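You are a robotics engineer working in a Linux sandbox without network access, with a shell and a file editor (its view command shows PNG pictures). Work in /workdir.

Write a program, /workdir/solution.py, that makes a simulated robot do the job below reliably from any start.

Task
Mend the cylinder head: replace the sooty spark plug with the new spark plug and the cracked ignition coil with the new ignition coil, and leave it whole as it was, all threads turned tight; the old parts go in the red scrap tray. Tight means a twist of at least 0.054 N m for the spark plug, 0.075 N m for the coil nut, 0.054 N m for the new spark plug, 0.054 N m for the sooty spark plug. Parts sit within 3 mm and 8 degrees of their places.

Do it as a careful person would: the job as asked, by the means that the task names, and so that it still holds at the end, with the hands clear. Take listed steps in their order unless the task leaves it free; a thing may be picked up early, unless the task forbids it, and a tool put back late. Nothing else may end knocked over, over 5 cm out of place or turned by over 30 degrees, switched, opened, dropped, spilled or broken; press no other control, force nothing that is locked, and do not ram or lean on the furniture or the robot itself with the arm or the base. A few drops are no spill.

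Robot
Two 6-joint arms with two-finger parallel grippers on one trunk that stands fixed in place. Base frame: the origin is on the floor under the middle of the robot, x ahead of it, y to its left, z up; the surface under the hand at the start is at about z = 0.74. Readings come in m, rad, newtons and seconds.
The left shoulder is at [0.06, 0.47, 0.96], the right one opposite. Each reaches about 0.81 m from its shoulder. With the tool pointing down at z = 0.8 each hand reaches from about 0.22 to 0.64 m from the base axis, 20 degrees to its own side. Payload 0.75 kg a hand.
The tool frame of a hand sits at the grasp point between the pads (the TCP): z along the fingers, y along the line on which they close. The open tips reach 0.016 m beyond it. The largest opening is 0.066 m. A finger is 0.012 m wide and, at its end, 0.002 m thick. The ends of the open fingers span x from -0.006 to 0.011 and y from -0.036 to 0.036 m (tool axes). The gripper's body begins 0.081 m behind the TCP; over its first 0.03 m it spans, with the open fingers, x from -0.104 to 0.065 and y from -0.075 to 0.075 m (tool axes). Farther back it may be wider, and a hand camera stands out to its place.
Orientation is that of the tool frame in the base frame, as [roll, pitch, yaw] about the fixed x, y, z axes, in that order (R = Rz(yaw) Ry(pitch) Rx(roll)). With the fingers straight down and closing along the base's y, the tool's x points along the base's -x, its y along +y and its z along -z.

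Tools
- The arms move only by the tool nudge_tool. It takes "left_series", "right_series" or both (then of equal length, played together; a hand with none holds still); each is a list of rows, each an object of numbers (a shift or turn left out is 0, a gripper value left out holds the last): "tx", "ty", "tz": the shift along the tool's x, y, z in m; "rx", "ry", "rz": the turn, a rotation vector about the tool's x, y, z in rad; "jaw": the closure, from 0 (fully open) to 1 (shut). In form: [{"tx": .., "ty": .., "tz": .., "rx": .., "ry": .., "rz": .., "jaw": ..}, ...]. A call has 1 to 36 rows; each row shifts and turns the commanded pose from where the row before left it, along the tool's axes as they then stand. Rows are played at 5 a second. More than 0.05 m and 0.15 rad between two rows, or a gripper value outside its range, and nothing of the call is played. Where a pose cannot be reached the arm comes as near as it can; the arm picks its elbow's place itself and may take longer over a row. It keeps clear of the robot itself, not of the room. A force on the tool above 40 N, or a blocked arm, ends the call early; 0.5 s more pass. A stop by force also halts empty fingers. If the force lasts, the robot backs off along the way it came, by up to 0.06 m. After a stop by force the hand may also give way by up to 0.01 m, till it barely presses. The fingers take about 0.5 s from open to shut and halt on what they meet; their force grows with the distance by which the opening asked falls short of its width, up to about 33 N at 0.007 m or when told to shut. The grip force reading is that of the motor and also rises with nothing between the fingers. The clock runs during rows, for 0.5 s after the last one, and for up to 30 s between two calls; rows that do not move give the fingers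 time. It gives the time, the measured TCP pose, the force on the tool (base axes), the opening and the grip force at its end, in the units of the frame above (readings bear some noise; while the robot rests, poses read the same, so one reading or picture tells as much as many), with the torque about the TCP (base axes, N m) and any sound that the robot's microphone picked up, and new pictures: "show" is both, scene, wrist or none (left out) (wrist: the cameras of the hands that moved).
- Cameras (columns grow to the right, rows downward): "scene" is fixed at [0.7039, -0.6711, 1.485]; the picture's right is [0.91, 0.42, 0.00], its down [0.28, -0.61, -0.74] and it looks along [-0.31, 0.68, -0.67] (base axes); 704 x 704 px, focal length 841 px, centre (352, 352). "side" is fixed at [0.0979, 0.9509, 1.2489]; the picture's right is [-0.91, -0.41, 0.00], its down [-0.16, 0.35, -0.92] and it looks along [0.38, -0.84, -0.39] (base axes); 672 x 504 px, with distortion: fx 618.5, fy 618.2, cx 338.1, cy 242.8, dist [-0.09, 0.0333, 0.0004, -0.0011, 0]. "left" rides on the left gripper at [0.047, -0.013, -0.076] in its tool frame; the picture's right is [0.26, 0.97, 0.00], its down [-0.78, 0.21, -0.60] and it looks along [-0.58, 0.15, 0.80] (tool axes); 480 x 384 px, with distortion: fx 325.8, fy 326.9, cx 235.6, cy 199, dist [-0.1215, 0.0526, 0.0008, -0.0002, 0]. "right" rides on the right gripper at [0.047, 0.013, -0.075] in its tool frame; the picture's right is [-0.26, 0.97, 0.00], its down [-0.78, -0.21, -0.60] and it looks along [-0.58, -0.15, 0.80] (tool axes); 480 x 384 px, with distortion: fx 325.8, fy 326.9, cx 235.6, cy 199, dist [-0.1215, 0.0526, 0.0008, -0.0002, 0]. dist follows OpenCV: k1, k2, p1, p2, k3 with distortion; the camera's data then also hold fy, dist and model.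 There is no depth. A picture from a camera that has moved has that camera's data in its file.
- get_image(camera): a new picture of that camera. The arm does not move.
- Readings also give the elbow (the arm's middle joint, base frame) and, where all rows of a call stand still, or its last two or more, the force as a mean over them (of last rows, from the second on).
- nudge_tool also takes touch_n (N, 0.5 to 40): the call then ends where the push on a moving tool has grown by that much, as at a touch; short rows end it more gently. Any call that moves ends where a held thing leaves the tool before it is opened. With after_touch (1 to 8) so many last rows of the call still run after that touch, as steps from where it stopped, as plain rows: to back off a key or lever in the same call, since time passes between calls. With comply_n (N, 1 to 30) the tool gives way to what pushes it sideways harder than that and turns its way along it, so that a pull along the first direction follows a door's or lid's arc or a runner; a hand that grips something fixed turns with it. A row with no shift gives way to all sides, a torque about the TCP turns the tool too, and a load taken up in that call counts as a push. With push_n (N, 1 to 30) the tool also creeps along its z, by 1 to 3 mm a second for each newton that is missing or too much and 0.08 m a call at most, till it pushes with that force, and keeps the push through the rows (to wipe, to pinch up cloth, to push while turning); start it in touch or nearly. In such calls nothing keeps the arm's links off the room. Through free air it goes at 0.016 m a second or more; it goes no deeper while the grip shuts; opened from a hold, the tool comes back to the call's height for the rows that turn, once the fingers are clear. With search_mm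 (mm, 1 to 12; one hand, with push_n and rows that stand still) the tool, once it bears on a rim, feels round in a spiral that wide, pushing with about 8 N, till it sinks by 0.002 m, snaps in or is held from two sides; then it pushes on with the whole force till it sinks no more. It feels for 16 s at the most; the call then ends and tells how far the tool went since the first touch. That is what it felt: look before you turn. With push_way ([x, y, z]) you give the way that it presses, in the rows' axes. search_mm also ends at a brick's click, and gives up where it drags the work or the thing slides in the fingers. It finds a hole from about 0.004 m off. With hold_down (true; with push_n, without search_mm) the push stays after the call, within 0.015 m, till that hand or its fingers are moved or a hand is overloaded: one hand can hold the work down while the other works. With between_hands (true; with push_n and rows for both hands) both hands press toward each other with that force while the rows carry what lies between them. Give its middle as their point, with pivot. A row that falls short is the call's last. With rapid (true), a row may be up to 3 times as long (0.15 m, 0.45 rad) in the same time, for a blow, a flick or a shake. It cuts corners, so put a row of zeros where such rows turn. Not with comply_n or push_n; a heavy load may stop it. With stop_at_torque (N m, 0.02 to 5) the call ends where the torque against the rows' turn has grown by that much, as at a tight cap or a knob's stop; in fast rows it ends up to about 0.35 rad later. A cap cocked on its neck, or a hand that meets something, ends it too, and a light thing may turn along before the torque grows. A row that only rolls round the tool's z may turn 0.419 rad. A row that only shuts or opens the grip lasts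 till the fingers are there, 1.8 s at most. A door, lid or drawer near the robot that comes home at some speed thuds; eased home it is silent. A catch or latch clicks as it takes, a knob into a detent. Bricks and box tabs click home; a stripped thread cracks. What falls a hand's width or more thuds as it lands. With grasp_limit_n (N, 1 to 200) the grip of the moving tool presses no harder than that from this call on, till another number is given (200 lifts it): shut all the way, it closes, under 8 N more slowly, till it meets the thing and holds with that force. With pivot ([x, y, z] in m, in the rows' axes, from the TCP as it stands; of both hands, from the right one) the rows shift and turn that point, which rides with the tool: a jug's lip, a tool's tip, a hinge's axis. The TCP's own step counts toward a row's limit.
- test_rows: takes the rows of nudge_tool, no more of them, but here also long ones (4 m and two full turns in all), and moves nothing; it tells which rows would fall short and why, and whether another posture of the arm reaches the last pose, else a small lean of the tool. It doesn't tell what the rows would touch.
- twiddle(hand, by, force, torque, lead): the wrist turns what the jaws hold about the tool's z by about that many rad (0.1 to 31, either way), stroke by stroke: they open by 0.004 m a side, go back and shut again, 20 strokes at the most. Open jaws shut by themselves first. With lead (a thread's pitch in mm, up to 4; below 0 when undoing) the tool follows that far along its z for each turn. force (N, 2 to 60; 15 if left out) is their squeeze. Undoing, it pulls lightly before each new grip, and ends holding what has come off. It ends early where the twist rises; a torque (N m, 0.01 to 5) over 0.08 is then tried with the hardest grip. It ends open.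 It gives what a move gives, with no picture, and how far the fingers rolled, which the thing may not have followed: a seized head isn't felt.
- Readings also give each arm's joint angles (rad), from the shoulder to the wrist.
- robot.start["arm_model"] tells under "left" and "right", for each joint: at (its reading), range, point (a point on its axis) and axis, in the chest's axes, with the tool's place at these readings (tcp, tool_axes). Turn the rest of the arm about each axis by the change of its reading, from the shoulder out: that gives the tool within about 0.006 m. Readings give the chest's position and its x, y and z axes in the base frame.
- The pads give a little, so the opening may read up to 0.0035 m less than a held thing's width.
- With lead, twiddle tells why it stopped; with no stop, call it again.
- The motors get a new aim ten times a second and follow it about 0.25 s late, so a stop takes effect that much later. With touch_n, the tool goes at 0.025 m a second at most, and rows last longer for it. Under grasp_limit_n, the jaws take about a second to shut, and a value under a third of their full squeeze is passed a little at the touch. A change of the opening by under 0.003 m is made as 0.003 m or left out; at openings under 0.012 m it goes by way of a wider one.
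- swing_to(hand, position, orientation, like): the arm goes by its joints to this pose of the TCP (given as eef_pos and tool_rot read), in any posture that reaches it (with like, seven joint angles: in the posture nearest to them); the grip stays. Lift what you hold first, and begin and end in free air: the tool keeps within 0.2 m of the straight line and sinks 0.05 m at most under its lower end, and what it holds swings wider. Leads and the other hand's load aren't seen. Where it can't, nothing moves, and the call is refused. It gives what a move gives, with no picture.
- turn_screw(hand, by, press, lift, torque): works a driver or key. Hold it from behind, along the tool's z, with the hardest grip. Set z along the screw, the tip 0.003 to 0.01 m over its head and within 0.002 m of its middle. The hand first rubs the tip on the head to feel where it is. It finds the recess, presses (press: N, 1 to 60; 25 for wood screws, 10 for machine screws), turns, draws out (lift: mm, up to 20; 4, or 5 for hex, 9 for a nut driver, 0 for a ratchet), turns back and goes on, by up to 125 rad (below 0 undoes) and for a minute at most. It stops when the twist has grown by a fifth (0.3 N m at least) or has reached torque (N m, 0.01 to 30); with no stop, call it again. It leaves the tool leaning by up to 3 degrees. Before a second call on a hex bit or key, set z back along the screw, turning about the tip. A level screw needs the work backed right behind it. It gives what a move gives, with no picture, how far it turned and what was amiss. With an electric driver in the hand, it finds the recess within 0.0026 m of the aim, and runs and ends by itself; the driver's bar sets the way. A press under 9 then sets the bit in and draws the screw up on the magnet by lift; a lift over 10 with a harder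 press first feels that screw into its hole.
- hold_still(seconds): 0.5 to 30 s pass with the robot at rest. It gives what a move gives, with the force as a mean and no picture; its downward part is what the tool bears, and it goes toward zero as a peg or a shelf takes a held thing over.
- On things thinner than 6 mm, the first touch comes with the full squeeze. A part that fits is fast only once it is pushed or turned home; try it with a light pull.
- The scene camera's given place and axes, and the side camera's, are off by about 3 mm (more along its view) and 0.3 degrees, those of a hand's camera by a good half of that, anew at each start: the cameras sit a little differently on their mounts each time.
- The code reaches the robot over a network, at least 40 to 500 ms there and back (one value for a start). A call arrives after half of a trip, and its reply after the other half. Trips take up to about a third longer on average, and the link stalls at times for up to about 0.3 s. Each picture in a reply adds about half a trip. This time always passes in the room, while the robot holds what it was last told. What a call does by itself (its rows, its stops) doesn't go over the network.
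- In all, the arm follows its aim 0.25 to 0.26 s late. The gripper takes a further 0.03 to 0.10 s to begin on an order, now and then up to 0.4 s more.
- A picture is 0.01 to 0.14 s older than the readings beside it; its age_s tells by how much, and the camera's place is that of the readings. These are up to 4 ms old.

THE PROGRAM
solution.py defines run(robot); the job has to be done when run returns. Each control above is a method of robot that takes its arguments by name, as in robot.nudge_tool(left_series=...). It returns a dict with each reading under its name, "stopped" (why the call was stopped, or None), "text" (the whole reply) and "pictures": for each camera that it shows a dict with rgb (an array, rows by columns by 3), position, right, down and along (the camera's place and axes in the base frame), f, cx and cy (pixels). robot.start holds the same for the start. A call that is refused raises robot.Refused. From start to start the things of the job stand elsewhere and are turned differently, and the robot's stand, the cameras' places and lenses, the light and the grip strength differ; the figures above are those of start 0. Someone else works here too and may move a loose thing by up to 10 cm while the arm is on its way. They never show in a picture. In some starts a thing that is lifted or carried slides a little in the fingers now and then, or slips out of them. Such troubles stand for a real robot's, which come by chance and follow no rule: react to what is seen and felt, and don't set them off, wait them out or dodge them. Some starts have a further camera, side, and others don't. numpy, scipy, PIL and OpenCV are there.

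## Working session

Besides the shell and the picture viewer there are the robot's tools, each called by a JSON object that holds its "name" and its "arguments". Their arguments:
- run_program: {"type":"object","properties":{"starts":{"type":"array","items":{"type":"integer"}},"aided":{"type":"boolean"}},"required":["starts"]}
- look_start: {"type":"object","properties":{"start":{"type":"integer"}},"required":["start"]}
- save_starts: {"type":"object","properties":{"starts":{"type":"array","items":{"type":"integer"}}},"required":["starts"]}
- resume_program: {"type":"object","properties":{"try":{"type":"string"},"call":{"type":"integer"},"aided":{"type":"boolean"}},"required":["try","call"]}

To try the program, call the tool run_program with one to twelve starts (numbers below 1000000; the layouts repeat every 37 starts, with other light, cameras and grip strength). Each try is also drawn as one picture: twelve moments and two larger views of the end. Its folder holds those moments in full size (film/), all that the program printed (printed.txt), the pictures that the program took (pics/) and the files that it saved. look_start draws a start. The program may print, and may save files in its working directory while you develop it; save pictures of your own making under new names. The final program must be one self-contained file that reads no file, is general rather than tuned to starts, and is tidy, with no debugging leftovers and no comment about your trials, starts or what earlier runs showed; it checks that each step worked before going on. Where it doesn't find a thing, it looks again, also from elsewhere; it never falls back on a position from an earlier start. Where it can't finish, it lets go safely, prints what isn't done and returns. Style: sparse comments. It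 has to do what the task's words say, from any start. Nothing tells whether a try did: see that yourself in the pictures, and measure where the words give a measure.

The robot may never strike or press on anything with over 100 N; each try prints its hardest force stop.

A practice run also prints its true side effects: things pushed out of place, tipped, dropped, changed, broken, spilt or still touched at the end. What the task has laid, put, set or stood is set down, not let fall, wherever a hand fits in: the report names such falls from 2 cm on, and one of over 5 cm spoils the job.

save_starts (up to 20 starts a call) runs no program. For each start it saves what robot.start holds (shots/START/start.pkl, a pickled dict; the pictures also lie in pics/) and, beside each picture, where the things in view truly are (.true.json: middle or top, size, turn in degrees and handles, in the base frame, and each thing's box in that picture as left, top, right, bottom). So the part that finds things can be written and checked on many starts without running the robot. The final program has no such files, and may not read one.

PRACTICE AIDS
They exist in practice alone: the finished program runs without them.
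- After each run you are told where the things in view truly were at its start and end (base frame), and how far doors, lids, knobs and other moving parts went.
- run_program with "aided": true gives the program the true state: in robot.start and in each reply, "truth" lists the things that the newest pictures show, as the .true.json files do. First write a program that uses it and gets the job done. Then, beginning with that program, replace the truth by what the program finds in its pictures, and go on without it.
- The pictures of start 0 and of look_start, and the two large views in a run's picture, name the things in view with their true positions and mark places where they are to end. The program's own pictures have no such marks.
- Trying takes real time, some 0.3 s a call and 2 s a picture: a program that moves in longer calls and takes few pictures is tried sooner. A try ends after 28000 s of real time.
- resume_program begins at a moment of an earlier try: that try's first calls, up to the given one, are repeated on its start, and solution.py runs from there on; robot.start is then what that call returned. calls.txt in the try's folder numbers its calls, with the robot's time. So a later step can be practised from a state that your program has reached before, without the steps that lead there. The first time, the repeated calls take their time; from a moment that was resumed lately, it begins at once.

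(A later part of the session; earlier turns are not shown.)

```bash
cd /workdir; cat src/d_survey.py src/e_search.py
```

```text
# How a threaded part is worked: its way along the thread, the turn of a stroke, the strokes of a call, the opening for the way
# back, the turns between readings of the torque before and after it rises, and the torque over so many readings that is tight.
Thread = collections.namedtuple("Thread", "travel sweep batch gap coarse fine tight readings")
PITCH = 1.25 * MM

# What parts of one kind share: the seat, the grip from above and its width, the thread, the directions that point down when one
# lies flat or leans on something, other holds (place, turns about the axis or None for any, width), and the tilt from which it stands up.
Kind = collections.namedtuple("Kind", "seat grip width thread rests slants holds steady")
NUT = Kind(NUT_SEAT, (0, 0, 20.5), 13, Thread(7 * MM, 62 * DEG, 4, 19 * MM, 15.5 * DEG, 4 * DEG, 0.125, 3),
           [-Z, Z, (0, 0.97, 0.22)], [], [((0, 0, 4), None, 15)], 45 * DEG)
PLUG = Kind(PLUG_SEAT, (0, 0, 67), 10.4, Thread(6.25 * MM, 300 * DEG, 1, 15.5 * MM, 50 * DEG, 12 * DEG, 0.07, 5),
            [-Z, (1, 0, 0.05)], [(1, 0, z) for z in (0.5, -0.45, 1.2, -1.2, -7)],
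            [((0, 0, 57), None, 10), ((0, 0, 24), None, 14.5), ((0, 0, 42), None, 10.6), ((0, 0, 7), None, 11.2)], 6 * DEG)
COIL = Kind(COIL_SEAT, (-3, 0, -6), 30, None,
            [Z, -Z, (-0.92, 0, -0.38)] + [(x, side * y, z) for side in (1, -1) for x, y, z in ((0, 1, -0.05), (-0.44, 0.87, -0.23), (0.42, 0.82, -0.38))],
            [], [((0, 0, -11), (0, 180), 30), ((-6.7, 0, -12.5), (90, 270), 49), ((0, 0, -50), None, 21)], 6 * DEG)


class Part:
    """A loose part. Its pose is in the work frame, or in the tool's while it is held. Its tint is a range of hue, saturation and brightness."""

    def __init__(self, name, kind, solids, tint, home=None, scrap=False):
        self.name, self.kind, self.solids, self.shape = name, kind, solids, Shape(solids)
        self.tint, self.home, self.scrap, self.size = tint, home, scrap, length(np.ptp(self.shape.points, axis=0))
        self.seat, self.thread, self.width = kind.seat, kind.thread, kind.width * MM
        self.grip = downward(np.array(kind.grip) * MM, np.pi)
        self.pose, self.place = kind.seat, "head" if home is None else "block"
        self.hole, self.foot = home, self.shape.points[:, 2].min() * Z

    @property
    def middle(self):
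        return apply(self.pose, self.shape.middle)


class Survey:
    """Where things are, and the looks that tell it."""

    def __init__(self, robot):
        self.right, self.left = Arm(robot, "right"), Arm(robot, "left")
        self.right.other, self.left.other = self.left, self.right
        self.nut = Part("coil nut", NUT, nut_solids(), [(33, 65), (0.25, 1), (0.3, 9)])
        self.old_coil = Part("cracked ignition coil", COIL, coil_solids(False), [(8, 35), (0.2, 1), (0, 9)], scrap=True)
        self.old_plug = Part("sooty spark plug", PLUG, plug_solids(False), [(10, 55), (0.15, 1), (0, 9)], scrap=True)
        self.new_coil = Part("new ignition coil", COIL, coil_solids(), [(-180, 180), (0, 1), (0, 0.55)], COIL_IN_BLOCK)
        self.new_plug = Part("new spark plug", PLUG, plug_solids(), [(-180, 180), (0, 0.3), (0, 9)], PLUG_IN_BLOCK)
        self.parts = [self.nut, self.old_coil, self.old_plug, self.new_plug, self.new_coil]
        self.base = self.block = self.tray = None

    def head(self):
        return Shape(head_solids() + [solid for part in self.parts if part.place == "head" for solid in placed(part.solids, part.pose)])

    def spares(self):
        return Shape(block_solids() + [solid for part in self.parts if part.place == "block" for solid in placed(part.solids, part.home)])

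    def scene(self, but=None):
        """The known things with their poses."""
        fixed = [(self.head(), np.eye(4)), (self.spares(), self.block), (Shape(tray_solids()), self.tray), (Shape(stand_solids()), self.base)]
        return fixed + [(part.shape, part.pose) for part in self.parts if part.place in ("bench", "tray") and part is not but]

    def from_base(self, *point):
        return apply(self.base, point)

    def to_base(self, points):
        return apply(inv(self.base), points)

    def in_block(self, part):
        pose = self.block @ part.home
        return headed(pose, np.pi) if part.kind is PLUG else pose

    def on_seat(self, part, height=0.0, yaw=0.0):
        """The pose of a part above its seat; a threaded one is turned from the middle of the hand's strokes."""
        if part.kind is PLUG:
            yaw += self.right.solve(downward((0, 0, 0.125)), Arm.USUAL)[5] - np.pi
        return raised(part.seat, height) @ frame(turn=yaw * Z)

    def stand_by(self, arm):
        side = 1 if arm is self.left else -1
        goal = downward(self.from_base(0.33, side * 0.44, 1.06), -side * 0.3)
        if length(arm.miss(goal)[:3]) > 0.03:
            arm.travel(goal, pace=0.04)

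    def see_head(self, arm=None, **options):
        arm = arm or self.right
        return arm.learn(lambda e: inv(arm.pose_at(arm.q, e) @ arm.mount_at(e)), arm.view(), self.head(), **options)

    def catch_head(self, arm):
        """Fit the head where the camera may be far from where it is thought to be; True where it was found."""
        view, head, trials = arm.view(), self.head(), [(None, 0)]
        for roll in np.arange(-12, 13, 4) * DEG:
            pose = view.pose @ frame(turn=roll * Z) @ inv(view.pose)
            outline = Outline(view, head, pose)
            if len(outline.point) > 100:
                trials.append(outline.best_shift(pose, 60))
        return self.see_head(arm, start=max(trials, key=lambda trial: trial[1])[0], reach=12, least=0.55).quality >= 0.55

    def tie(self, arm, poses, wanted):
        """Tie an arm to the work frame by so many views of the head."""
        for pose in poses:
            arm.go(pose, pace=0.04, show="wrist")
            wanted -= self.see_head(arm, search=16, least=0.62).quality >= 0.62 or self.catch_head(arm)
            if not wanted:
                return
        raise Trouble("the %s camera did not find the head" % arm.side)

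    def find_head(self):
        arm = self.right
        self.left.go(downward((0.3, 0.46, 1.08), -0.3), pace=0.04, swing=True)
        arm.go(downward((0.36, -0.42, 1.05)), pace=0.04, swing=True)
        arm.calibrate()
        for x, y in ((0.34, -0.14), (0.38, -0.22), (0.3, -0.05), (0.42, -0.3)):
            arm.go(downward((x, y, 1.05)), pace=0.04, show="wrist")
            view = arm.view()
            hue, saturation, _ = view.hues()
            best = None
            for patch in blobs((hue > 9) & (hue < 27) & (saturation > 0.45), 150)[:4]:
                spot = view.on_plane(patch.mean(0), 0.895)
                for yaw in np.array([0, -15, 15, -30, 30]) * DEG:
                    guess = [view], self.head(), frame(spot - 0.155 * Z, yaw * Z), spread((20, 20, 10), (4, 4, 8))
                    fit = Fit(*guess, start=Fit(*guess, search=40, reach=8).pose, reach=8)
                    if fit.count > 300 and (best is None or fit.quality > best.quality):
                        best = fit
                    if best and best.quality > 0.6:
                        break
            if best and best.quality > 0.55:
                arm.base = inv(frame(apply(best.pose, 0.15 * Z) - 0.15 * Z, rotvec(best.pose) * Z))
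                self.see_head(start=arm.camera @ inv(view.pose) @ best.pose, reach=3)
                return
        raise Trouble("the cylinder head was not found")

    def survey_head(self):
        arm = self.right
        views = [((-0.05, 0.02, 0.24), -40), ((-0.03, -0.03, 0.21), 85), ((-0.04, -0.01, 0.2), 30), ((-0.06, 0, 0.26), 0), ((-0.05, -0.02, 0.24), 55)]
        self.tie(arm, [downward(at, yaw * DEG) for at, yaw in views], 3)
        turn = frame(turn=(heading(arm.base) + arm.errors[11] + arm.errors[0]) * Z)
        self.base = frame(arm.pose[:3, 3] - apply(turn, arm.reading[:3, 3])) @ turn

    def ready_left(self):
        self.left.calibrate()
        self.left.base = self.base
        views = [(0.33, 0.2, -60), (0.3, 0.12, -20), (0.36, 0.12, -95), (0.3, 0.15, -50), (0.34, 0.06, -30)]
        self.tie(self.left, [downward(self.from_base(x, y, 1.02), yaw * DEG) for x, y, yaw in views], 2)

    def see_block(self):
        """Look for the block in the present view; True where it was found."""
        view = self.right.view()
        if self.block is not None:
            fit = Fit([view], self.spares(), self.block, spread((4, 4, 3), (0.6, 0.6, 3)), reach=10)
            if fit.quality > 0.55 and fit.count > 100:
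                self.block = fit.pose
                return True
        hue, saturation, value = view.hues()
        wood = (hue > 22) & (hue < 45) & (saturation > 0.3)
        pose, share = self.right.footprint(wood, value < 0.4, BLOCK_HALF + 0.002, 0.02)
        if share < 0.3:
            return False
        fits = [Fit([view], self.spares(), pose @ frame(turn=yaw * Z), spread((10, 10, 4), (0.7, 0.7, 6)), search=12, reach=10) for yaw in (0, np.pi)]
        fit = max(fits, key=lambda fit: fit.quality)
        if fit.quality > 0.5 and fit.count > 100:
            self.block = fit.pose
        return self.block is fit.pose

    def find_block(self):
        for x, y, yaw in ((0.27, -0.3, 0), (0.3, -0.42, 0), (0.3, -0.2, 0), (0.4, -0.35, 0), (0.25, -0.1, 80), (0.42, -0.48, 0)):
            self.right.travel(downward(self.from_base(x, y, 1.04), yaw * DEG), pace=0.04, show="wrist")
            if self.see_block():
                return
        raise Trouble("the spares block was not found")

    def see_tray(self, known=None):
        hue, saturation, value = self.left.view().hues()
        return self.left.footprint((np.abs(hue + 2) < 14) & (saturation > 0.25), value < 0.4, TRAY_HALF, TRAY_RIM, known)

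    def find_tray(self):
        """Look from afar for a hint of the tray, then from above it."""
        arm, hint = self.left, self.tray
        lookouts = [(0.3, 0.33, -50), (0.27, 0.3, 0), (0.36, 0.4, -80), (0.28, 0.18, 0), (0.42, 0.3, -90)]
        offsets = [((-0.04, 0.05, 0.22), -50), ((-0.06, 0, 0.26), 0), ((0, 0.07, 0.26), -90), ((0.03, 0.05, 0.26), -120)]
        for attempt in range(9):
            poses = [] if hint is None else [downward(hint[:3, 3] + shift, yaw * DEG) for shift, yaw in offsets]
            poses = [pose for pose in poses if arm.reaches(pose) and self.to_base(pose[:3, 3])[0] > 0.23]
            x, y, yaw = lookouts[attempt % len(lookouts)]
            arm.travel(poses[attempt // 2 % len(poses)] if poses else downward(self.from_base(x, y, 1.04), yaw * DEG), pace=0.04, show="wrist")
            pose, share = self.see_tray()
            if share > (0.5 if poses and length(pose[:3, 3] - hint[:3, 3]) < 0.03 else 0.9):
                self.tray = pose
                return
            hint = pose if share > 0.2 else None
        raise Trouble("the scrap tray was not found")

    def height_of(self, part, station, highest):
        """How far above a station the part shows in the right camera, or None where it does not show."""
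        place, part.place = part.place, "lost"
        view, part.place = self.right.view(self.scene()), place
        turns = (0, 20, 40) if part.kind is NUT else (0,)
        fits = [Fit([view], part.shape, raised(station, height) @ frame(turn=turn * DEG * Z), spread((0.4, 0.4, 2), (1, 1, 6)))
                for height in np.arange(0, highest, 0.003) for turn in turns]
        best = max(fits, key=lambda fit: fit.quality)
        return best.pose[2, 3] - station[2, 3] if best.quality > 0.5 else None


def clearance(points, scene):
    """How far points are from the bench and its things."""
    return np.min([points[:, 2]] + [shape.distance(apply(inv(at), points)) for shape, at in scene], axis=0)


def is_clear(pose, points, scene, margin=0.0):
    """Whether points of the hand keep off everything, the more so the farther they are from the fingertips."""
    return (clearance(apply(pose, points), scene) > margin + 0.0008 + 0.05 * (FINGERTIP - points[:, 2]).clip(0, 0.15)).all()


def first_hit(eye, ray, scene):
    """How far a ray goes till it meets a thing or the bench."""
    return min([eye[2] / -ray[2]] + [shape.cast(apply(inv(at), eye), (ray @ at[:3, :3])[None])[0][0] for shape, at in scene])


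def resting(down):
    """The turn that makes a direction point down."""
    down = unit(np.array(down, float))
    across = unit(np.cross(down, Y if abs(down[1]) < 0.5 else X))
    return frame(turn=np.array([across, np.cross(across, down), -down]))


class Search(Survey):
    """Finding a part that is not where it should be."""

    def vantages(self, target, *distances):
        """Arms and poses from which a hand camera has a clear sight of a place."""
        scene = self.scene()
        arms = [(self.right, 1), (self.left, -1)][::1 if self.to_base(target)[1] < 0.1 else -1]
        for distance, (arm, side), yaw in itertools.product(distances, arms, (20, 85, -45, 135, -100)):
            hand, mount = downward((0, 0, 0), side * yaw * DEG), arm.mount_at(arm.errors)
            ray = (hand @ mount)[:3, :3] @ unit(np.array([0, -0.3, 1]))
            eye = target - distance * ray
            pose = frame(eye - apply(hand, mount[:3, 3])) @ hand
            if (self.to_base(pose[:3, 3])[0] > 0.22 and first_hit(eye, ray, scene) > distance - 0.02
                    and is_clear(pose, hand_points(Arm.OPEN), scene, 0.015) and arm.reaches(pose)):
                yield arm, pose

    def look_from(self, arm, pose, part):
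        """Go to a pose and return the view, which knows of all things but this part."""
        self.stand_by(arm.other)
        arm.travel(pose, gap=Arm.OPEN, pace=0.04, show="wrist")
        self.see_head(arm, least=0.6)
        if arm is self.right:
            self.see_block()
        return arm.view(self.scene(part))

    def patches(self, view, part):
        """Patches of a part's tint that stand out from a level face, each with that face's height."""
        grid = np.stack(np.meshgrid(*[np.arange(0, size, 2) for size in view.size]), -1)
        depth, thing, solid, _ = view.render(view.things, grid.reshape(-1, 2))
        rays = view.ray(grid)
        depth = np.minimum(depth.reshape(grid.shape[:2]), view.eye[2] / np.maximum(-rays[..., 2], 0.05))
        hits = view.eye + rays * depth[..., None]
        label = (100 * thing + solid).reshape(depth.shape).astype(np.float32)
        plain = cv2.morphologyEx(label, cv2.MORPH_GRADIENT, np.ones((5, 5), np.uint8)) == 0
        plain &= (np.abs(hits[..., 2:] - LEVELS).min(-1) < 0.001) & (outside(self.to_base(hits)[..., :2], (0.2, -0.7), (0.68, 0.7)) < 0)
        seen, ground = view.smooth[::2, ::2], cv2.medianBlur(view.rgb, 121)[::2, ::2].astype(float)
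        for face in np.unique(label[plain & (label >= 0)]):
            ground[label == face] = np.median(seen[label == face], axis=0)
        mask = plain & (length(seen - ground) > 0.22 * (ground.mean(2) + 30))
        for channel, (low, high) in zip(view.hues(), part.tint):
            mask &= ((channel >= low) & (channel <= high))[::2, ::2]
        mask = cv2.morphologyEx(mask.astype(np.uint8), cv2.MORPH_CLOSE, np.ones((3, 3), np.uint8))
        area, found = np.sort(np.ptp(part.shape.points, axis=0))[1:].prod(), []
        for patch in blobs(mask, 6):
            columns, rows = patch.astype(int).T
            if 0.06 < ((2 * depth[rows, columns] / view.focal[0]) ** 2).sum() / area < 2.5:
                found.append((2 * patch, np.median(hits[rows, columns, 2])))
        return found

    def trials(self, views, part, place, floor):
        """Unlike poses of a part near a place, on a floor or with two views also above it, that meet the pictures' edges best."""
        trials, best = [], []
        across, heights = np.linspace(-0.3, 0.3, 29) * part.size, np.arange(0, 0.033, 0.003) if len(views) > 1 else [0]
        offsets = np.stack(np.meshgrid(across, across, heights), -1).reshape(29, -1, 3)
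        shifts = [((view.pixel(place + offsets) - view.pixel(place)) / 2 + 20).astype(np.float32) for view in views]
        for down in part.kind.rests + part.kind.slants:
            for yaw in np.arange(0, 60 if part.kind is not COIL and abs(down[2]) == 1 else 360, 12) * DEG:
                turn = frame(turn=yaw * Z) @ resting(down) @ frame(-part.shape.middle)
                pose = frame((*place[:2], floor - lowest(turn, part.shape.points))) @ turn
                outlines = [Outline(view, part.shape, pose) for view in views]
                if min(len(outline.point) for outline in outlines) >= 12:
                    scores = sum(cv2.remap(outline.scores(pose, 40), shift, None, cv2.INTER_LINEAR) for outline, shift in zip(outlines, shifts))
                    trials.append((scores.max(), frame(offsets.reshape(-1, 3)[scores.argmax()]) @ pose))
        for _, pose in sorted(trials, key=lambda trial: -trial[0]):
            if len(best) < 10 and all(length(rotvec(inv(pose) @ other)) > 20 * DEG for other in best):
                best.append(pose)
        return best

    def fit_from(self, views, part, poses, shift, turn, **options):
        """Fits of a part from several poses, each free to shift and to turn about its middle by so many mm and degrees, the best first."""
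        fits = []
        for pose in poses:
            fit = Fit(views, part.shape, pose, hinged(pose, frame(apply(pose, part.shape.middle)), spread(shift, turn)), bold=True, **options)
            fit.quality *= fit.count and np.mean([likeness(view, part.shape, fit.pose) for view in views])
            fits.append(fit)
        return sorted(fits, key=lambda fit: -fit.quality)

    def sightings(self, view, part, near):
        """Places where a part may show in a view, each with the height of what it lies on, the likeliest first."""
        found = []
        patches = [(view.on_plane(patch.mean(0), floor + 0.15 * part.size), floor) for patch, floor in self.patches(view, part)]
        for place, floor in sorted(patches, key=lambda patch: length(patch[0] - near))[:6]:
            views = [view.coarse(place, part.size)]
            for fit in self.fit_from(views, part, self.trials(views, part, place, floor), (6, 6, 0.2), (3, 3, 8))[:1]:
                found.append((fit.quality, apply(fit.pose, part.shape.middle), floor))
        return [(place, floor) for quality, place, floor in sorted(found, key=lambda entry: -entry[0])[:3] if quality > 0.35]

    def stations(self, part):
        """Where a part may stand in a hole or on a peg."""
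        return {"head": part.seat} if part.hole is None else {"head": part.seat, "block": self.block @ part.hole}

    def station_of(self, part, pose):
        for place, station in self.stations(part).items():
            shift = apply(pose, part.foot) - apply(station, part.foot)
            if tilt(pose) < 16 * DEG and length(shift[:2]) < 0.007 and -0.005 < shift[2] < 0.02:
                return place
        return None

    def examine(self, part, place, floor):
        """Look closely from two sides. Returns fits of the part that stand at a station or rest on something, the best first."""
        options, scene = list(self.vantages(place, 0.19, 0.25, 0.31)), self.scene(part)
        if not options:
            return []
        eyes = np.array([apply(pose, arm.nominal_mount[:3, 3]) for arm, pose in options]) - place
        merit = length(unit(eyes) - unit(eyes[0])).clip(max=0.5) - length(eyes) - [0.2 * (arm is not options[0][0]) for arm, _ in options]
        views = [self.look_from(*options[k], part).coarse(place, part.size) for k in (0, merit.argmax())]
        fits = self.fit_from(views, part, self.trials(views, part, place, floor), 4, 10)
        return [fit for fit in fits if self.station_of(part, fit.pose) or abs(clearance(apply(fit.pose, part.shape.points), scene).min()) < 0.005]

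    def settled(self, part, pose):
        """The pose in which a part lies flat on what is under it, where that is near this one."""
        if part.kind is PLUG and tilt(pose) > 12 * DEG:
            pose = pose @ frame(turn=np.arctan2(*-pose[2, 1::-1]) * Z)
        downs, middle = unit(np.array(part.kind.rests, float)) @ pose[:3, :3].T, apply(pose, part.shape.middle)
        down = downs[downs[:, 2].argmin()]
        flat = frame(middle, np.cross(down, -Z)) @ frame(-middle) @ pose
        rise = middle[2] - first_hit(middle, -Z, self.scene(part)) - lowest(flat, part.shape.points)
        return raised(flat, rise) if down[2] < -np.cos(14 * DEG) and abs(rise) < 0.0045 else pose

    def accept(self, part, pose, usual=np.pi):
        """Take a pose as that of a part. Of a nut's six like headings, that nearest to the usual one is kept."""
        part.place = self.station_of(part, pose)
        if part.place == "block":
            part.home = inv(self.block) @ pose
        elif part.place is None:
            pose = self.settled(part, pose)
            in_tray = outside(apply(inv(self.tray) @ pose, part.shape.middle)[:2], -TRAY_HALF, TRAY_HALF) < -0.012
            part.place = "tray" if in_tray and lowest(pose, part.shape.points) < 0.02 else "bench"
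        if part.kind is NUT and tilt(pose) < DEG:
            pose = headed(pose, usual + (heading(pose) - usual + 30 * DEG) % (60 * DEG) - 30 * DEG)
        part.pose = pose

    def refit(self, arm, part):
        """Look for a loose part close to where it was; True where it was found."""
        view = arm.view(self.scene(part)).coarse(part.middle, part.size)
        fit = self.fit_from([view], part, [part.pose], (6, 6, 0.2), (0.1, 0.1, 8), search=14, reach=6)[0]
        if fit.quality > 0.4:
            self.accept(part, fit.pose, heading(part.pose))
        return fit.quality > 0.4

    def guesses(self, part):
        """Lists of places where a lost part may be, outwards from where it was last known."""
        last = part.middle - first_hit(part.middle, -Z, self.scene()) * Z
        stations = [(apply(pose, part.shape.middle), lowest(pose, part.shape.points)) for pose in self.stations(part).values()]
        grid = [self.from_base(x, y, 0) * [1, 1, 0] for x in (0.26, 0.39, 0.52) for y in np.arange(-0.55, 0.56, 0.22)]
        yield [station for station in stations if length((station[0] - last)[:2]) < 0.03]
        for target, count in [(last, 2)] + [(point, 1) for point in sorted(grid, key=lambda point: length(point - last))]:
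            for arm, pose in itertools.islice(self.vantages(target, 0.36), count):
                yield self.sightings(self.look_from(arm, pose, part), part, last)
            if target is last:
                yield stations

    def locate(self, part):
        """Search for a part. The longer the search, the less well the best fit has to be."""
        part.place, tried, fits, bar = "lost", [], [], 0.58
        for guesses in self.guesses(part):
            for place, floor in guesses:
                if sum(length(place - other) < 0.02 for other in tried) < 2 and not any(fit.quality > 0.62 for fit in fits):
                    fits += self.examine(part, place, floor)
                    tried.append(place)
            if any(fit.quality > bar for fit in fits):
                return self.accept(part, max(fits, key=lambda fit: fit.quality).pose)
            bar = max(bar - 0.04, 0.43)
        raise Trouble("the %s was not found" % part.name)
```

```bash
cd /workdir; cat src/f_handling.py src/g_job.py
```

```text
Grasp = collections.namedtuple("Grasp", "pose width gap")


def from_above(part):
    return Grasp(part.grip, part.width, part.width + 0.012)


class Handling(Search):
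    """Taking loose parts up, passing them on and putting them down."""

    def holds(self, part, depth, level=0):
        """Tool poses that have a part between the pads with the fingertips so far beyond its middle, each with its width and a key."""
        for index, (at, turns, width) in enumerate(part.kind.holds):
            for turn, swing in itertools.product(turns or level + np.arange(0, 360, 15), range(-180, 180, 10)):
                pose = downward(np.array(at) * MM, turn * DEG) @ frame(turn=swing * DEG * Y) @ frame((-0.003, 0, depth - FINGERTIP))
                yield pose, width * MM, (index, swing)

    def grasps(self, part, scene):
        """Ways to take a part as it lies, each with a cost and a key that like grasps share."""
        holds = [hold for hold in self.holds(part, 0.006, np.arctan2(*part.pose[2, 1::-1]) / DEG) if tilt(part.pose @ hold[0]) > 125 * DEG]
        for spare in (0.012, 0.005):
            tips = [apply(part.pose @ pose, hand_points(width + spare)[hand_points(width + spare)[:, 2] > 0.015]) for pose, width, _ in holds]
            for (pose, width, key), room in zip(holds, clearance(np.vstack(tips), scene).reshape(len(holds), -1).min(1)):
                tool = part.pose @ pose
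                short = max(0.001 - room, 0) / -tool[2, 2]
                if short < 0.005:
                    cost = (np.pi - tilt(tool)) ** 2 + abs(tool[2, 1]) + 0.05 * key[0] + 50 * short - 60 * spare
                    yield cost, key, Grasp(backed(pose, short), width, width + spare)

    def can_take(self, arm, part, grasp, scene):
        pose, hand = part.pose @ grasp.pose, hand_points(grasp.gap)
        hover = backed(pose, 0.03)
        return (part.shape.distance(apply(grasp.pose, hand_points(grasp.width + 0.003))).min() > 0
                and all(is_clear(backed(pose, way), hand, [(part.shape, part.pose)] + scene) for way in (0, 0.01, 0.02, 0.03))
                and all(is_clear(raised(start, way), hand, scene) for start in (pose, hover) for way in (0.02, 0.05, 0.09))
                and arm.reaches(pose, hover))

    def passing(self, part, hold, gap):
        """Where the right hand offers a part so held, and the left hand's pose on the part, or None."""
        giver, options, scene = inv(hold), [], self.scene(part)
        for taker, width, (_, swing) in self.holds(part, 0.0085):
            up, left = -unit(giver[:3, 2] + taker[:3, 2]), unit(giver[:3, 2] - taker[:3, 2])
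            pose = frame(self.from_base(0.3, 0, 0.97), [np.cross(left, up), left, up]) @ frame(-apply(taker, 0.007 * Z))
            angle = np.arccos(np.clip(giver[:3, 2] @ taker[:3, 2], -1, 1))
            if 84 * DEG < angle < 125 * DEG:
                cost = abs(angle - 90 * DEG) + 0.5 * abs(np.cos(swing * DEG)) + 0.2 * ((pose @ giver)[0, 0] - (pose @ taker)[1, 0])
                options.append((cost, pose, taker, width))
        hand, other = hand_points(Arm.OPEN), Shape(hand_solids(gap + 0.016))
        for _, pose, taker, width in sorted(options, key=lambda option: option[0]):
            closing = hand_points(width + 0.003)
            if (part.shape.distance(apply(taker, closing)).min() > 0 and is_clear(pose @ taker, closing, [(other, pose @ giver)], 0.004)
                    and all(is_clear(backed(pose @ taker, way), hand, [(other, pose @ giver), (part.shape, pose)], 0.004) for way in (0, 0.015, 0.035))
                    and all(is_clear(pose @ tool, hand, scene, 0.01) for tool in (giver, taker))
                    and self.right.reaches(pose @ giver, backed(pose @ giver, 0.05)) and self.left.reaches(pose @ taker, backed(pose @ taker, 0.08))):
                return pose @ giver, taker
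        return None

    def hand_over(self):
        """Pass the right hand's part to the left one."""
        right, left, part = self.right, self.left, self.right.held
        self.stand_by(left)
        right.travel(downward((min(self.from_base(0.3, 0, 0)[0], -0.06), 0, 0.25)), show="wrist")
        right.see_held()
        meeting = self.passing(part, part.pose, right.gap)
        if meeting is None:
            raise Trouble("the %s cannot be passed on as it is held" % part.name)
        offer, taker = meeting
        right.go(offer, swing=True, show="wrist")
        right.see_held()
        pose = right.pose @ part.pose
        left.go(backed(pose @ taker, 0.08), swing=True, gap=Arm.OPEN)
        left.go(backed(pose @ taker, 0.035), show="wrist")
        both = Shape(part.solids + placed(finger_solids(right.gap), inv(part.pose)))
        fit = Fit([left.view()], both, pose, spread(4, 1.5), search=20, reach=8)
        if fit.quality > 0.5:
            pose = fit.pose
        left.go(pose @ taker, pace=0.01)
        left.trim(pose @ taker, across=1.5, along=2)
        left.jaw(0)
        if left.gap < 0.005:
            raise Trouble("the left hand missed the " + part.name)
        right.give_up("hand")
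        part.pose = pose
        left.hold(part)
        right.jaw(right.gap + 0.016)
        right.go(backed(right.pose, 0.05), pace=0.02)

    def leans(self, part, hold):
        """Leans of the hand at which a part so held may be let go, the best first, each with a cost."""
        options = []
        for lean in np.arange(-70, 71, 10) * DEG:
            pose = downward((0, 0, 0)) @ frame(turn=lean * Y) @ hold
            if part.scrap:
                cost = 20 * (apply(pose, part.shape.middle)[2] - lowest(pose, part.shape.points))
            else:
                cost = tilt(pose) if tilt(pose) < part.kind.steady else 3 + 2 * abs(tilt(pose) - 95 * DEG)
            options.append((cost + 0.5 * lean ** 2, lean))
        return sorted(options)

    def spots(self, arm, part, upright, scene):
        """Where an arm may put a part: in the tray, in the block, or on a free piece of the bench beside the head."""
        if arm is self.left:
            spots = apply(self.tray, [(0, y, TRAY_FLOOR) for y in (0.035, -0.035)])
            others = [other.middle for other in self.parts if other.place == "tray"]
            return sorted(spots, key=lambda spot: -sum(length(spot - other) for other in others))
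        if part is self.new_plug and upright:
            return [apply(self.block, part.hole[:3, 3])]
        grid = np.array(list(itertools.product(np.arange(0.24, 0.47, 0.02), np.arange(-0.52, 0.11, 0.02), [0])))
        spots = apply(self.base, grid) * [1, 1, 0]
        room = np.min([3 * (grid[:, 0] - 0.22)] + [shape.distance(apply(inv(at), spots + 0.002 * Z)) for shape, at in scene], axis=0)
        cramped = length(grid[:, :2] - arm.pivots[0, :2]) < 0.3
        cost = 0.1 * length(spots) + (spots[:, 1] > -0.1) + cramped - room.clip(max=0.08 if upright else 0.18)
        return spots[np.argsort(cost)[[0, 3, 9, 20, 35, 55]]]

    def placing(self, arm, part, hold, gap, lean, scene):
        """A tool pose of this lean that puts a part down in a clear place, from where it can be taken again, or None."""
        tool = downward((0, 0, 0)) @ frame(turn=lean * Y)
        upright = tilt(tool @ hold) < part.kind.steady
        if tilt(tool @ hold) < 6 * DEG:
            tool = frame(turn=np.cross((tool @ hold)[:3, 2], Z)) @ tool
        hand, points = hand_points(gap + 0.016), apply(tool @ hold, part.shape.points)
        tool = frame(-np.r_[(points.min(0) + points.max(0))[:2] / 2, points[:, 2].min()]) @ tool
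        lifts = [lift for lift in (0, 0.002, 0.004) if is_clear(raised(tool, lift), hand, [])]
        regrips = [tool @ hold @ part.grip] if part is self.new_coil else []
        if not part.scrap and not upright:
            regrips = [downward(tool[:3, 3] * [1, 1, 0] + 0.03 * Z) @ frame(turn=side * 45 * DEG * Y) for side in (1, -1)]
        yaws = sorted(range(-165, 180, 15), key=lambda yaw: abs(abs(yaw) - 90 * (len(regrips) == 2)))
        for spot, yaw in itertools.product(self.spots(arm, part, upright, scene), yaws) if lifts else ():
            outward = self.to_base(spot) - arm.pivots[0]
            place = frame(spot + (lifts[0] + 0.0002) * Z, (np.arctan2(outward[1], outward[0]) + yaw * DEG) * Z)
            goals = [place @ pose for pose in (*regrips, tool, backed(tool, 0.03), raised(tool, 0.04))]
            if all(is_clear(goal, hand, scene) for goal in goals) and arm.reaches(*goals):
                return place @ tool
        return None

    def plan(self, arm, part):
        """The grasp by which an arm can best take a part up and be rid of it again, or None."""
        scene, passed = self.scene(part), part.scrap and arm is self.right
        grasps = list(self.grasps(part, scene))
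        options = [(cost + more, index, lean) for index, (cost, _, grasp) in enumerate(grasps)
                   for more, lean in ([(0, 0)] if passed else self.leans(part, inv(grasp.pose)))]
        takes, fruitless = {}, set()
        for _, index, lean in sorted(options):
            _, key, grasp = grasps[index]
            if (key, lean) in fruitless or len(fruitless) > 40:
                continue
            if index not in takes:
                takes[index] = self.can_take(arm, part, grasp, scene)
            if takes[index]:
                hold = inv(grasp.pose)
                if (self.passing(part, hold, grasp.width) if passed else self.placing(arm, part, hold, grasp.width, lean, scene)) is not None:
                    return grasp
                fruitless.add((key, lean))
        return None

    def reach_for(self, arm, grip, gap, look, hover):
        """Bring the open fingers round a part, steered by what the camera shows on the way."""
        arm.travel(backed(grip(), hover), gap=gap, show="wrist")
        for _ in range(6):
            look()
            off = twist(inv(arm.pose) @ grip())
            if length(off[:2]) < 0.005 and length(off[3:]) < 10 * DEG:
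                arm.trim(backed(grip(), hover - 0.002), across=1, along=4)
                if arm.move(grip(), pace=0.007) and arm.force[2] < 6:
                    return arm.trim(grip())
                arm.go(backed(arm.pose, 0.01))
            goal = backed(grip(), hover)
            (arm.go if length(arm.miss(goal)[:3]) < 0.03 else arm.travel)(goal, show="wrist")
        raise Trouble("the fingers did not get round a part")

    def pick(self, arm, part, grasp):
        """Take up a part from the block or from where it lies."""
        def grip():
            return (self.in_block(part) if part.place == "block" else part.pose) @ grasp.pose

        def look():
            if part.place != "block":
                return self.refit(arm, part)
            if not self.see_block():
                self.find_block()
                arm.travel(raised(grip(), 0.07), show="wrist")
                return self.see_block()
            return True

        arm.travel(raised(backed(grip(), 0.03), 0.05), gap=Arm.OPEN, pace=0.04, show="wrist")
        if not look():
            raise Trouble("the %s is not where it was" % part.name)
        self.reach_for(arm, grip, grasp.gap + 0.012 * (part.place == "block"), look, hover=0.03)
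        part.pose, away = grip() @ inv(grasp.pose), backed if part.place == "block" else raised
        if not arm.take(part, grasp.width):
            raise Trouble("the fingers missed the " + part.name)
        arm.go(away(arm.pose, 0.045), pace=0.008)

    def put_down(self, arm):
        """Set the held part down where it belongs for now."""
        part, to_tray = arm.held, arm is self.left

        def choose():
            scene = self.scene()
            for _, lean in self.leans(part, part.pose):
                pose = self.placing(arm, part, part.pose, arm.gap, lean, scene)
                if pose is not None:
                    return pose
            raise Trouble("there is no room to put the %s down" % part.name)

        for _ in range(3):
            if to_tray:
                self.find_tray()
            arm.travel(raised(choose(), 0.09), pace=0.04, show="wrist")
            if not to_tray or self.see_tray(self.tray)[0] is self.tray:
                break
        if arm is self.right:
            self.see_block()
        arm.see_held()
        goal = choose()
        in_block = part is self.new_plug and tilt(goal @ part.pose) < DEG
        arm.travel(raised(goal, 0.03))
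        if in_block:
            arm.trim(raised(goal, 0.03), along=3)
        above = arm.lower(goal, early=0.026 if in_block else 0.012)
        if above is None or above > 0.017:
            raise Trouble("the %s did not come to rest where it should" % part.name)
        arm.release("tray" if to_tray else "bench")
        if not to_tray:
            self.accept(part, raised(part.pose, -above))
        arm.go(backed(arm.pose, 0.03), raised(backed(arm.pose, 0.03), 0.02), pace=0.015, show="wrist")

    def recover(self, part):
        """After a mishap: free the hands, find the part, and bring it to where its step can begin again."""
        for arm in (self.left, self.right):
            arm.back_off()
        for _ in range(6):
            for arm in (self.left, self.right):
                if arm.held:
                    self.stand_by(arm.other)
                    self.put_down(arm)
            if part.scrap and part.place == "tray":
                return
            self.locate(part)
            if part.place in ("head", "block") or (part.scrap and part.place == "tray"):
                return
            if not part.scrap and tilt(part.pose) < DEG and self.can_take(self.right, part, from_above(part), self.scene(part)):
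                return
            for arm in [self.left] * part.scrap + [self.right]:
                grasp = self.plan(arm, part)
                if grasp:
                    break
            else:
                raise Trouble("the %s lies where the hands cannot take it" % part.name)
            self.stand_by(arm.other)
            self.pick(arm, part, grasp)
            if part.scrap and self.right.held:
                self.hand_over()
        raise Trouble("the %s could not be set right" % part.name)


class Job(Handling):
    """The steps of the repair."""

    def lifts(self):
        """Pull lightly at what the fingers grip; False where it holds fast."""
        arm = self.right
        start = arm.pose
        for height in (0.005, 0.009):
            if not arm.move(raised(start, height), pace=0.003, feel=True) or arm.force[2] < -8.5:
                arm.ease()
                return False
        return True

    def wind_back(self, part, height, way):
        """Open the fingers and set them for the next stroke; way is 1 for tightening and -1 for undoing."""
        arm, thread = self.right, part.thread
        part.pose = self.on_seat(part, height, way * thread.sweep / 2)
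        middle = arm.solve(self.on_seat(part, height) @ part.grip, Arm.USUAL)[5]
        arm.spin([arm.opening(thread.gap)] + arm.roll(middle - way * thread.sweep / 2 - arm.q[5]), show="wrist")
        self.see_head()
        arm.trim(part.pose @ part.grip, across=0.8, along=1.4)

    def strokes(self, part, way, count):
        """Turn a part by so many strokes. The fingers end shut."""
        arm, thread = self.right, part.thread
        stroke = [arm.opening(0)] + arm.roll(way * thread.sweep)
        arm.spin((stroke + [arm.opening(thread.gap)] + arm.roll(-way * thread.sweep)) * (count - 1) + stroke)

    def misgrip(self, part):
        """By how much the fingers should rise, where the opening shows them on a flange or over the part."""
        if self.right.gap < part.width - 0.003:
            return -0.002
        return 0.001 * (self.right.gap > part.width + 0.0014)

    def withdraw(self, height, **options):
        """Rise, and bring the wrist back from the end of its range."""
        arm = self.right
        arm.go(raised(arm.pose, height), pace=0.015)
        arm.spin(arm.roll(-arm.q[5] * (abs(arm.q[5]) > 1.5)) or [{}], **options)

    def unscrew(self, part):
        arm, thread = self.right, part.thread
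        rise, height, misses = PITCH * thread.sweep / (2 * np.pi), min(part.pose[2, 3] - part.seat[2, 3], thread.travel), 0
        grip = self.on_seat(part, height) @ part.grip
        self.reach_for(arm, lambda: grip, thread.gap + 0.002, self.see_head, hover=0.018 if part.kind is NUT else 0.028)
        for _ in range(round(2 * thread.travel / rise / thread.batch) + 12):
            self.wind_back(part, height, -1)
            count = int(np.clip((thread.travel - height) / rise - 0.5, 0, thread.batch))
            self.strokes(part, -1, max(count, 1))
            height = np.clip(height + max(count, 1) * rise + self.misgrip(part), -0.002, thread.travel + 0.001)
            misses = (misses + 1) * (not arm.grips(part.width))
            if misses > 4:
                break
            if count == 0 and not misses:
                in_hand = inv(arm.pose) @ self.on_seat(part, thread.travel, thread.sweep / 2)
                if self.lifts() and arm.grips(part.width):
                    part.pose = arm.pose @ in_hand
                    arm.hold(part)
                    arm.go(raised(arm.pose, 0.015), pace=0.008)
                    return self.withdraw(0.03)
                arm.jaw(thread.gap)
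        raise Trouble("the %s did not come off its thread" % part.name)

    def carry_over(self, goal, hover, ahead):
        """Bring the held part over its place, steered by the camera."""
        arm = self.right
        arm.travel(raised(goal(), hover + 0.012), show="wrist")
        for _ in range(3):
            self.see_head()
            arm.see_held([(self.head(), np.eye(4))])
            if length(arm.miss(raised(goal(), hover))[:3]) < 0.005:
                break
            arm.go(raised(goal(), hover), pace=0.008, show="wrist")
        arm.trim(raised(goal(), hover), across=0.6, along=2.5, ahead=ahead)

    def start_thread(self, part):
        """Set the held part on its thread and turn till it holds against a pull. Returns its height above the seat."""
        arm, thread = self.right, part.thread
        yaw, turn = (thread.sweep / 2, thread.sweep) if part.kind is NUT else (0, thread.sweep / 2)
        for shift in np.array([0, 0, 2.5, -2.5]) * MM:
            def goal():
                return self.on_seat(part, thread.travel, yaw) @ inv(part.pose) @ frame(shift * X)

            self.carry_over(goal, 0.008, part.pose[2, 3])
            if arm.lower(goal(), early=0.002, late=0.014) is not None:
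                arm.press(7)
                arm.spin(arm.roll(turn, 0.3))
                gap, in_hand = arm.gap, part.pose
                arm.give_up("head")
                if not self.lifts() or arm.gap < gap - 0.002:
                    return thread.travel - PITCH * turn / (2 * np.pi)
                part.pose = arm.pose @ in_hand
                arm.hold(part)
                arm.spin(arm.roll(-turn))
        raise Trouble("the %s did not take on its thread" % part.name)

    def feel_seat(self, part):
        """One stroke in short turns; True where the last readings of the torque show the part tight."""
        arm, thread = self.right, part.thread
        rows, turned, torques = [arm.opening(0)], 0.0, np.zeros(thread.readings)
        while True:
            turn = thread.fine if torques[-1] > 0.055 else min(thread.coarse, thread.sweep - turned)
            if turn < 1e-6 or turned > thread.sweep + 5 * thread.fine or arm.q[5] + turn > arm.limits[5, 1] - 0.03:
                return False
            arm.spin(rows + arm.roll(turn, 0.2) + [{}])
            rows, turned, torques = [], turned + turn, np.r_[torques[1:], arm.torque() * arm.grips(part.width)]
            if torques.min() > 0.04 and torques.mean() >= thread.tight:
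                return True

    def tighten(self, part, height):
        arm, thread = self.right, part.thread
        rise, offset, misses = PITCH * thread.sweep / (2 * np.pi), 0.0, 0
        for _ in range(round(2 * thread.travel / rise / thread.batch) + 8):
            self.wind_back(part, max(height, 0) + offset, 1)
            count = int(np.clip(height / rise - 0.2, 0, thread.batch))
            if count:
                self.strokes(part, 1, count)
            elif self.feel_seat(part):
                return arm.jaw(thread.gap)
            height -= max(count, 1) * rise
            offset = np.clip(offset + self.misgrip(part), -0.006, 0.004)
            misses = (misses + 1) * (not arm.grips(part.width))
            if misses > 4:
                break
        raise Trouble("the %s did not come tight" % part.name)

    def pull_coil(self, coil):
        arm = self.right
        self.reach_for(arm, lambda: coil.pose @ coil.grip, 0.046, self.see_head, hover=0.03)
        if not arm.take(coil, coil.width):
            raise Trouble("the fingers missed the " + coil.name)
        start = arm.pose
        arm.move(raised(start, 0.025), pace=0.004)
        arm.go(raised(start, 0.05), pace=0.008)
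        if arm.force[2] < -8:
            arm.release("head")
            raise Trouble("the %s holds fast" % coil.name)

    def push_coil(self, coil):
        """Set the held coil on the plug and push till it snaps home."""
        arm = self.right

        def goal():
            return COIL_SEAT @ inv(coil.pose)

        for _ in range(3):
            self.carry_over(goal, 0.038, 0.06)
            if not arm.move(raised(goal(), 0.016), pace=0.005, show="wrist") or arm.force[2] > 6:
                continue
            self.see_head()
            arm.trim(raised(goal(), 0.015), along=2, ahead=0.02)
            above = arm.lower(raised(goal(), 0.001), early=0.01)
            heard = "snap" in arm.reply["text"]
            for force in (12, 17, 22, 26) if above is not None and above < 0.005 else ():
                if heard or not arm.press(force):
                    break
                heard = "snap" in arm.reply["text"]
            if heard or "snap" in arm.reply["text"]:
                return arm.release("head")
        raise Trouble("the %s did not snap home" % coil.name)

    def take_out(self, part):
        (self.unscrew if part.thread else self.pull_coil)(part)

    def remove(self, part):
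        """Take a part off the head: the nut goes on the bench, the old parts go in the tray."""
        if part.place != "head":
            return
        self.stand_by(self.left)
        self.take_out(part)
        if part.scrap:
            self.hand_over()
            self.put_down(self.left)
            self.stand_by(self.left)
        else:
            self.put_down(self.right)
            if not self.refit(self.right, part) or tilt(part.pose) > DEG:
                raise Trouble("the nut does not stand where it was put")

    def install(self, part):
        self.stand_by(self.left)
        if part.place == "head":
            self.take_out(part)
        else:
            self.pick(self.right, part, from_above(part))
        if part.thread:
            self.tighten(part, self.start_thread(part))
        else:
            self.push_coil(part)
        part.pose = part.seat
        self.withdraw(0.04, show="wrist")
        self.see_head()
        if (self.height_of(part, part.seat, 0.01) or 0) > 0.0025:
            raise Trouble("the %s sits too high" % part.name)

    def insist(self, step, part):
        """Do a step, and after each mishap recover and do it again."""
        for attempt in range(7):
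            try:
                if attempt:
                    self.recover(part)
                return step(part)
            except Trouble as trouble:
                print("Mishap:", trouble)
        raise Trouble("the %s could not be dealt with" % part.name)

    def leave(self):
        """Put down what is held and take the hands away."""
        for arm in (self.left, self.right):
            try:
                if arm.held:
                    self.put_down(arm)
            except Trouble as trouble:
                print("Mishap:", trouble)
            try:
                if arm.held:
                    arm.lower(arm.pose, late=0.25)
                    arm.release("lost")
                arm.back_off()
                if self.base is not None:
                    self.stand_by(arm)
            except Trouble as trouble:
                print("Mishap:", trouble)


def run(robot):
    job = Job(robot)
    steps = [(job.remove, part) for part in (job.nut, job.old_coil, job.old_plug)]
    steps += [(job.install, part) for part in (job.new_plug, job.new_coil, job.nut)]
    try:
        for look in (job.find_head, job.survey_head, job.find_block, job.ready_left, job.find_tray):
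            look()
        while steps:
            job.insist(*steps[0])
            steps.pop(0)
        print("Done: the new spark plug and coil are fitted, the threads are tight, and the old parts lie in the tray.")
    except Trouble as trouble:
        print("Stopped: %s. Not done: %s." % (trouble, ", ".join("%s the %s" % (step.__name__, part.name) for step, part in steps)))
    job.leave()
```

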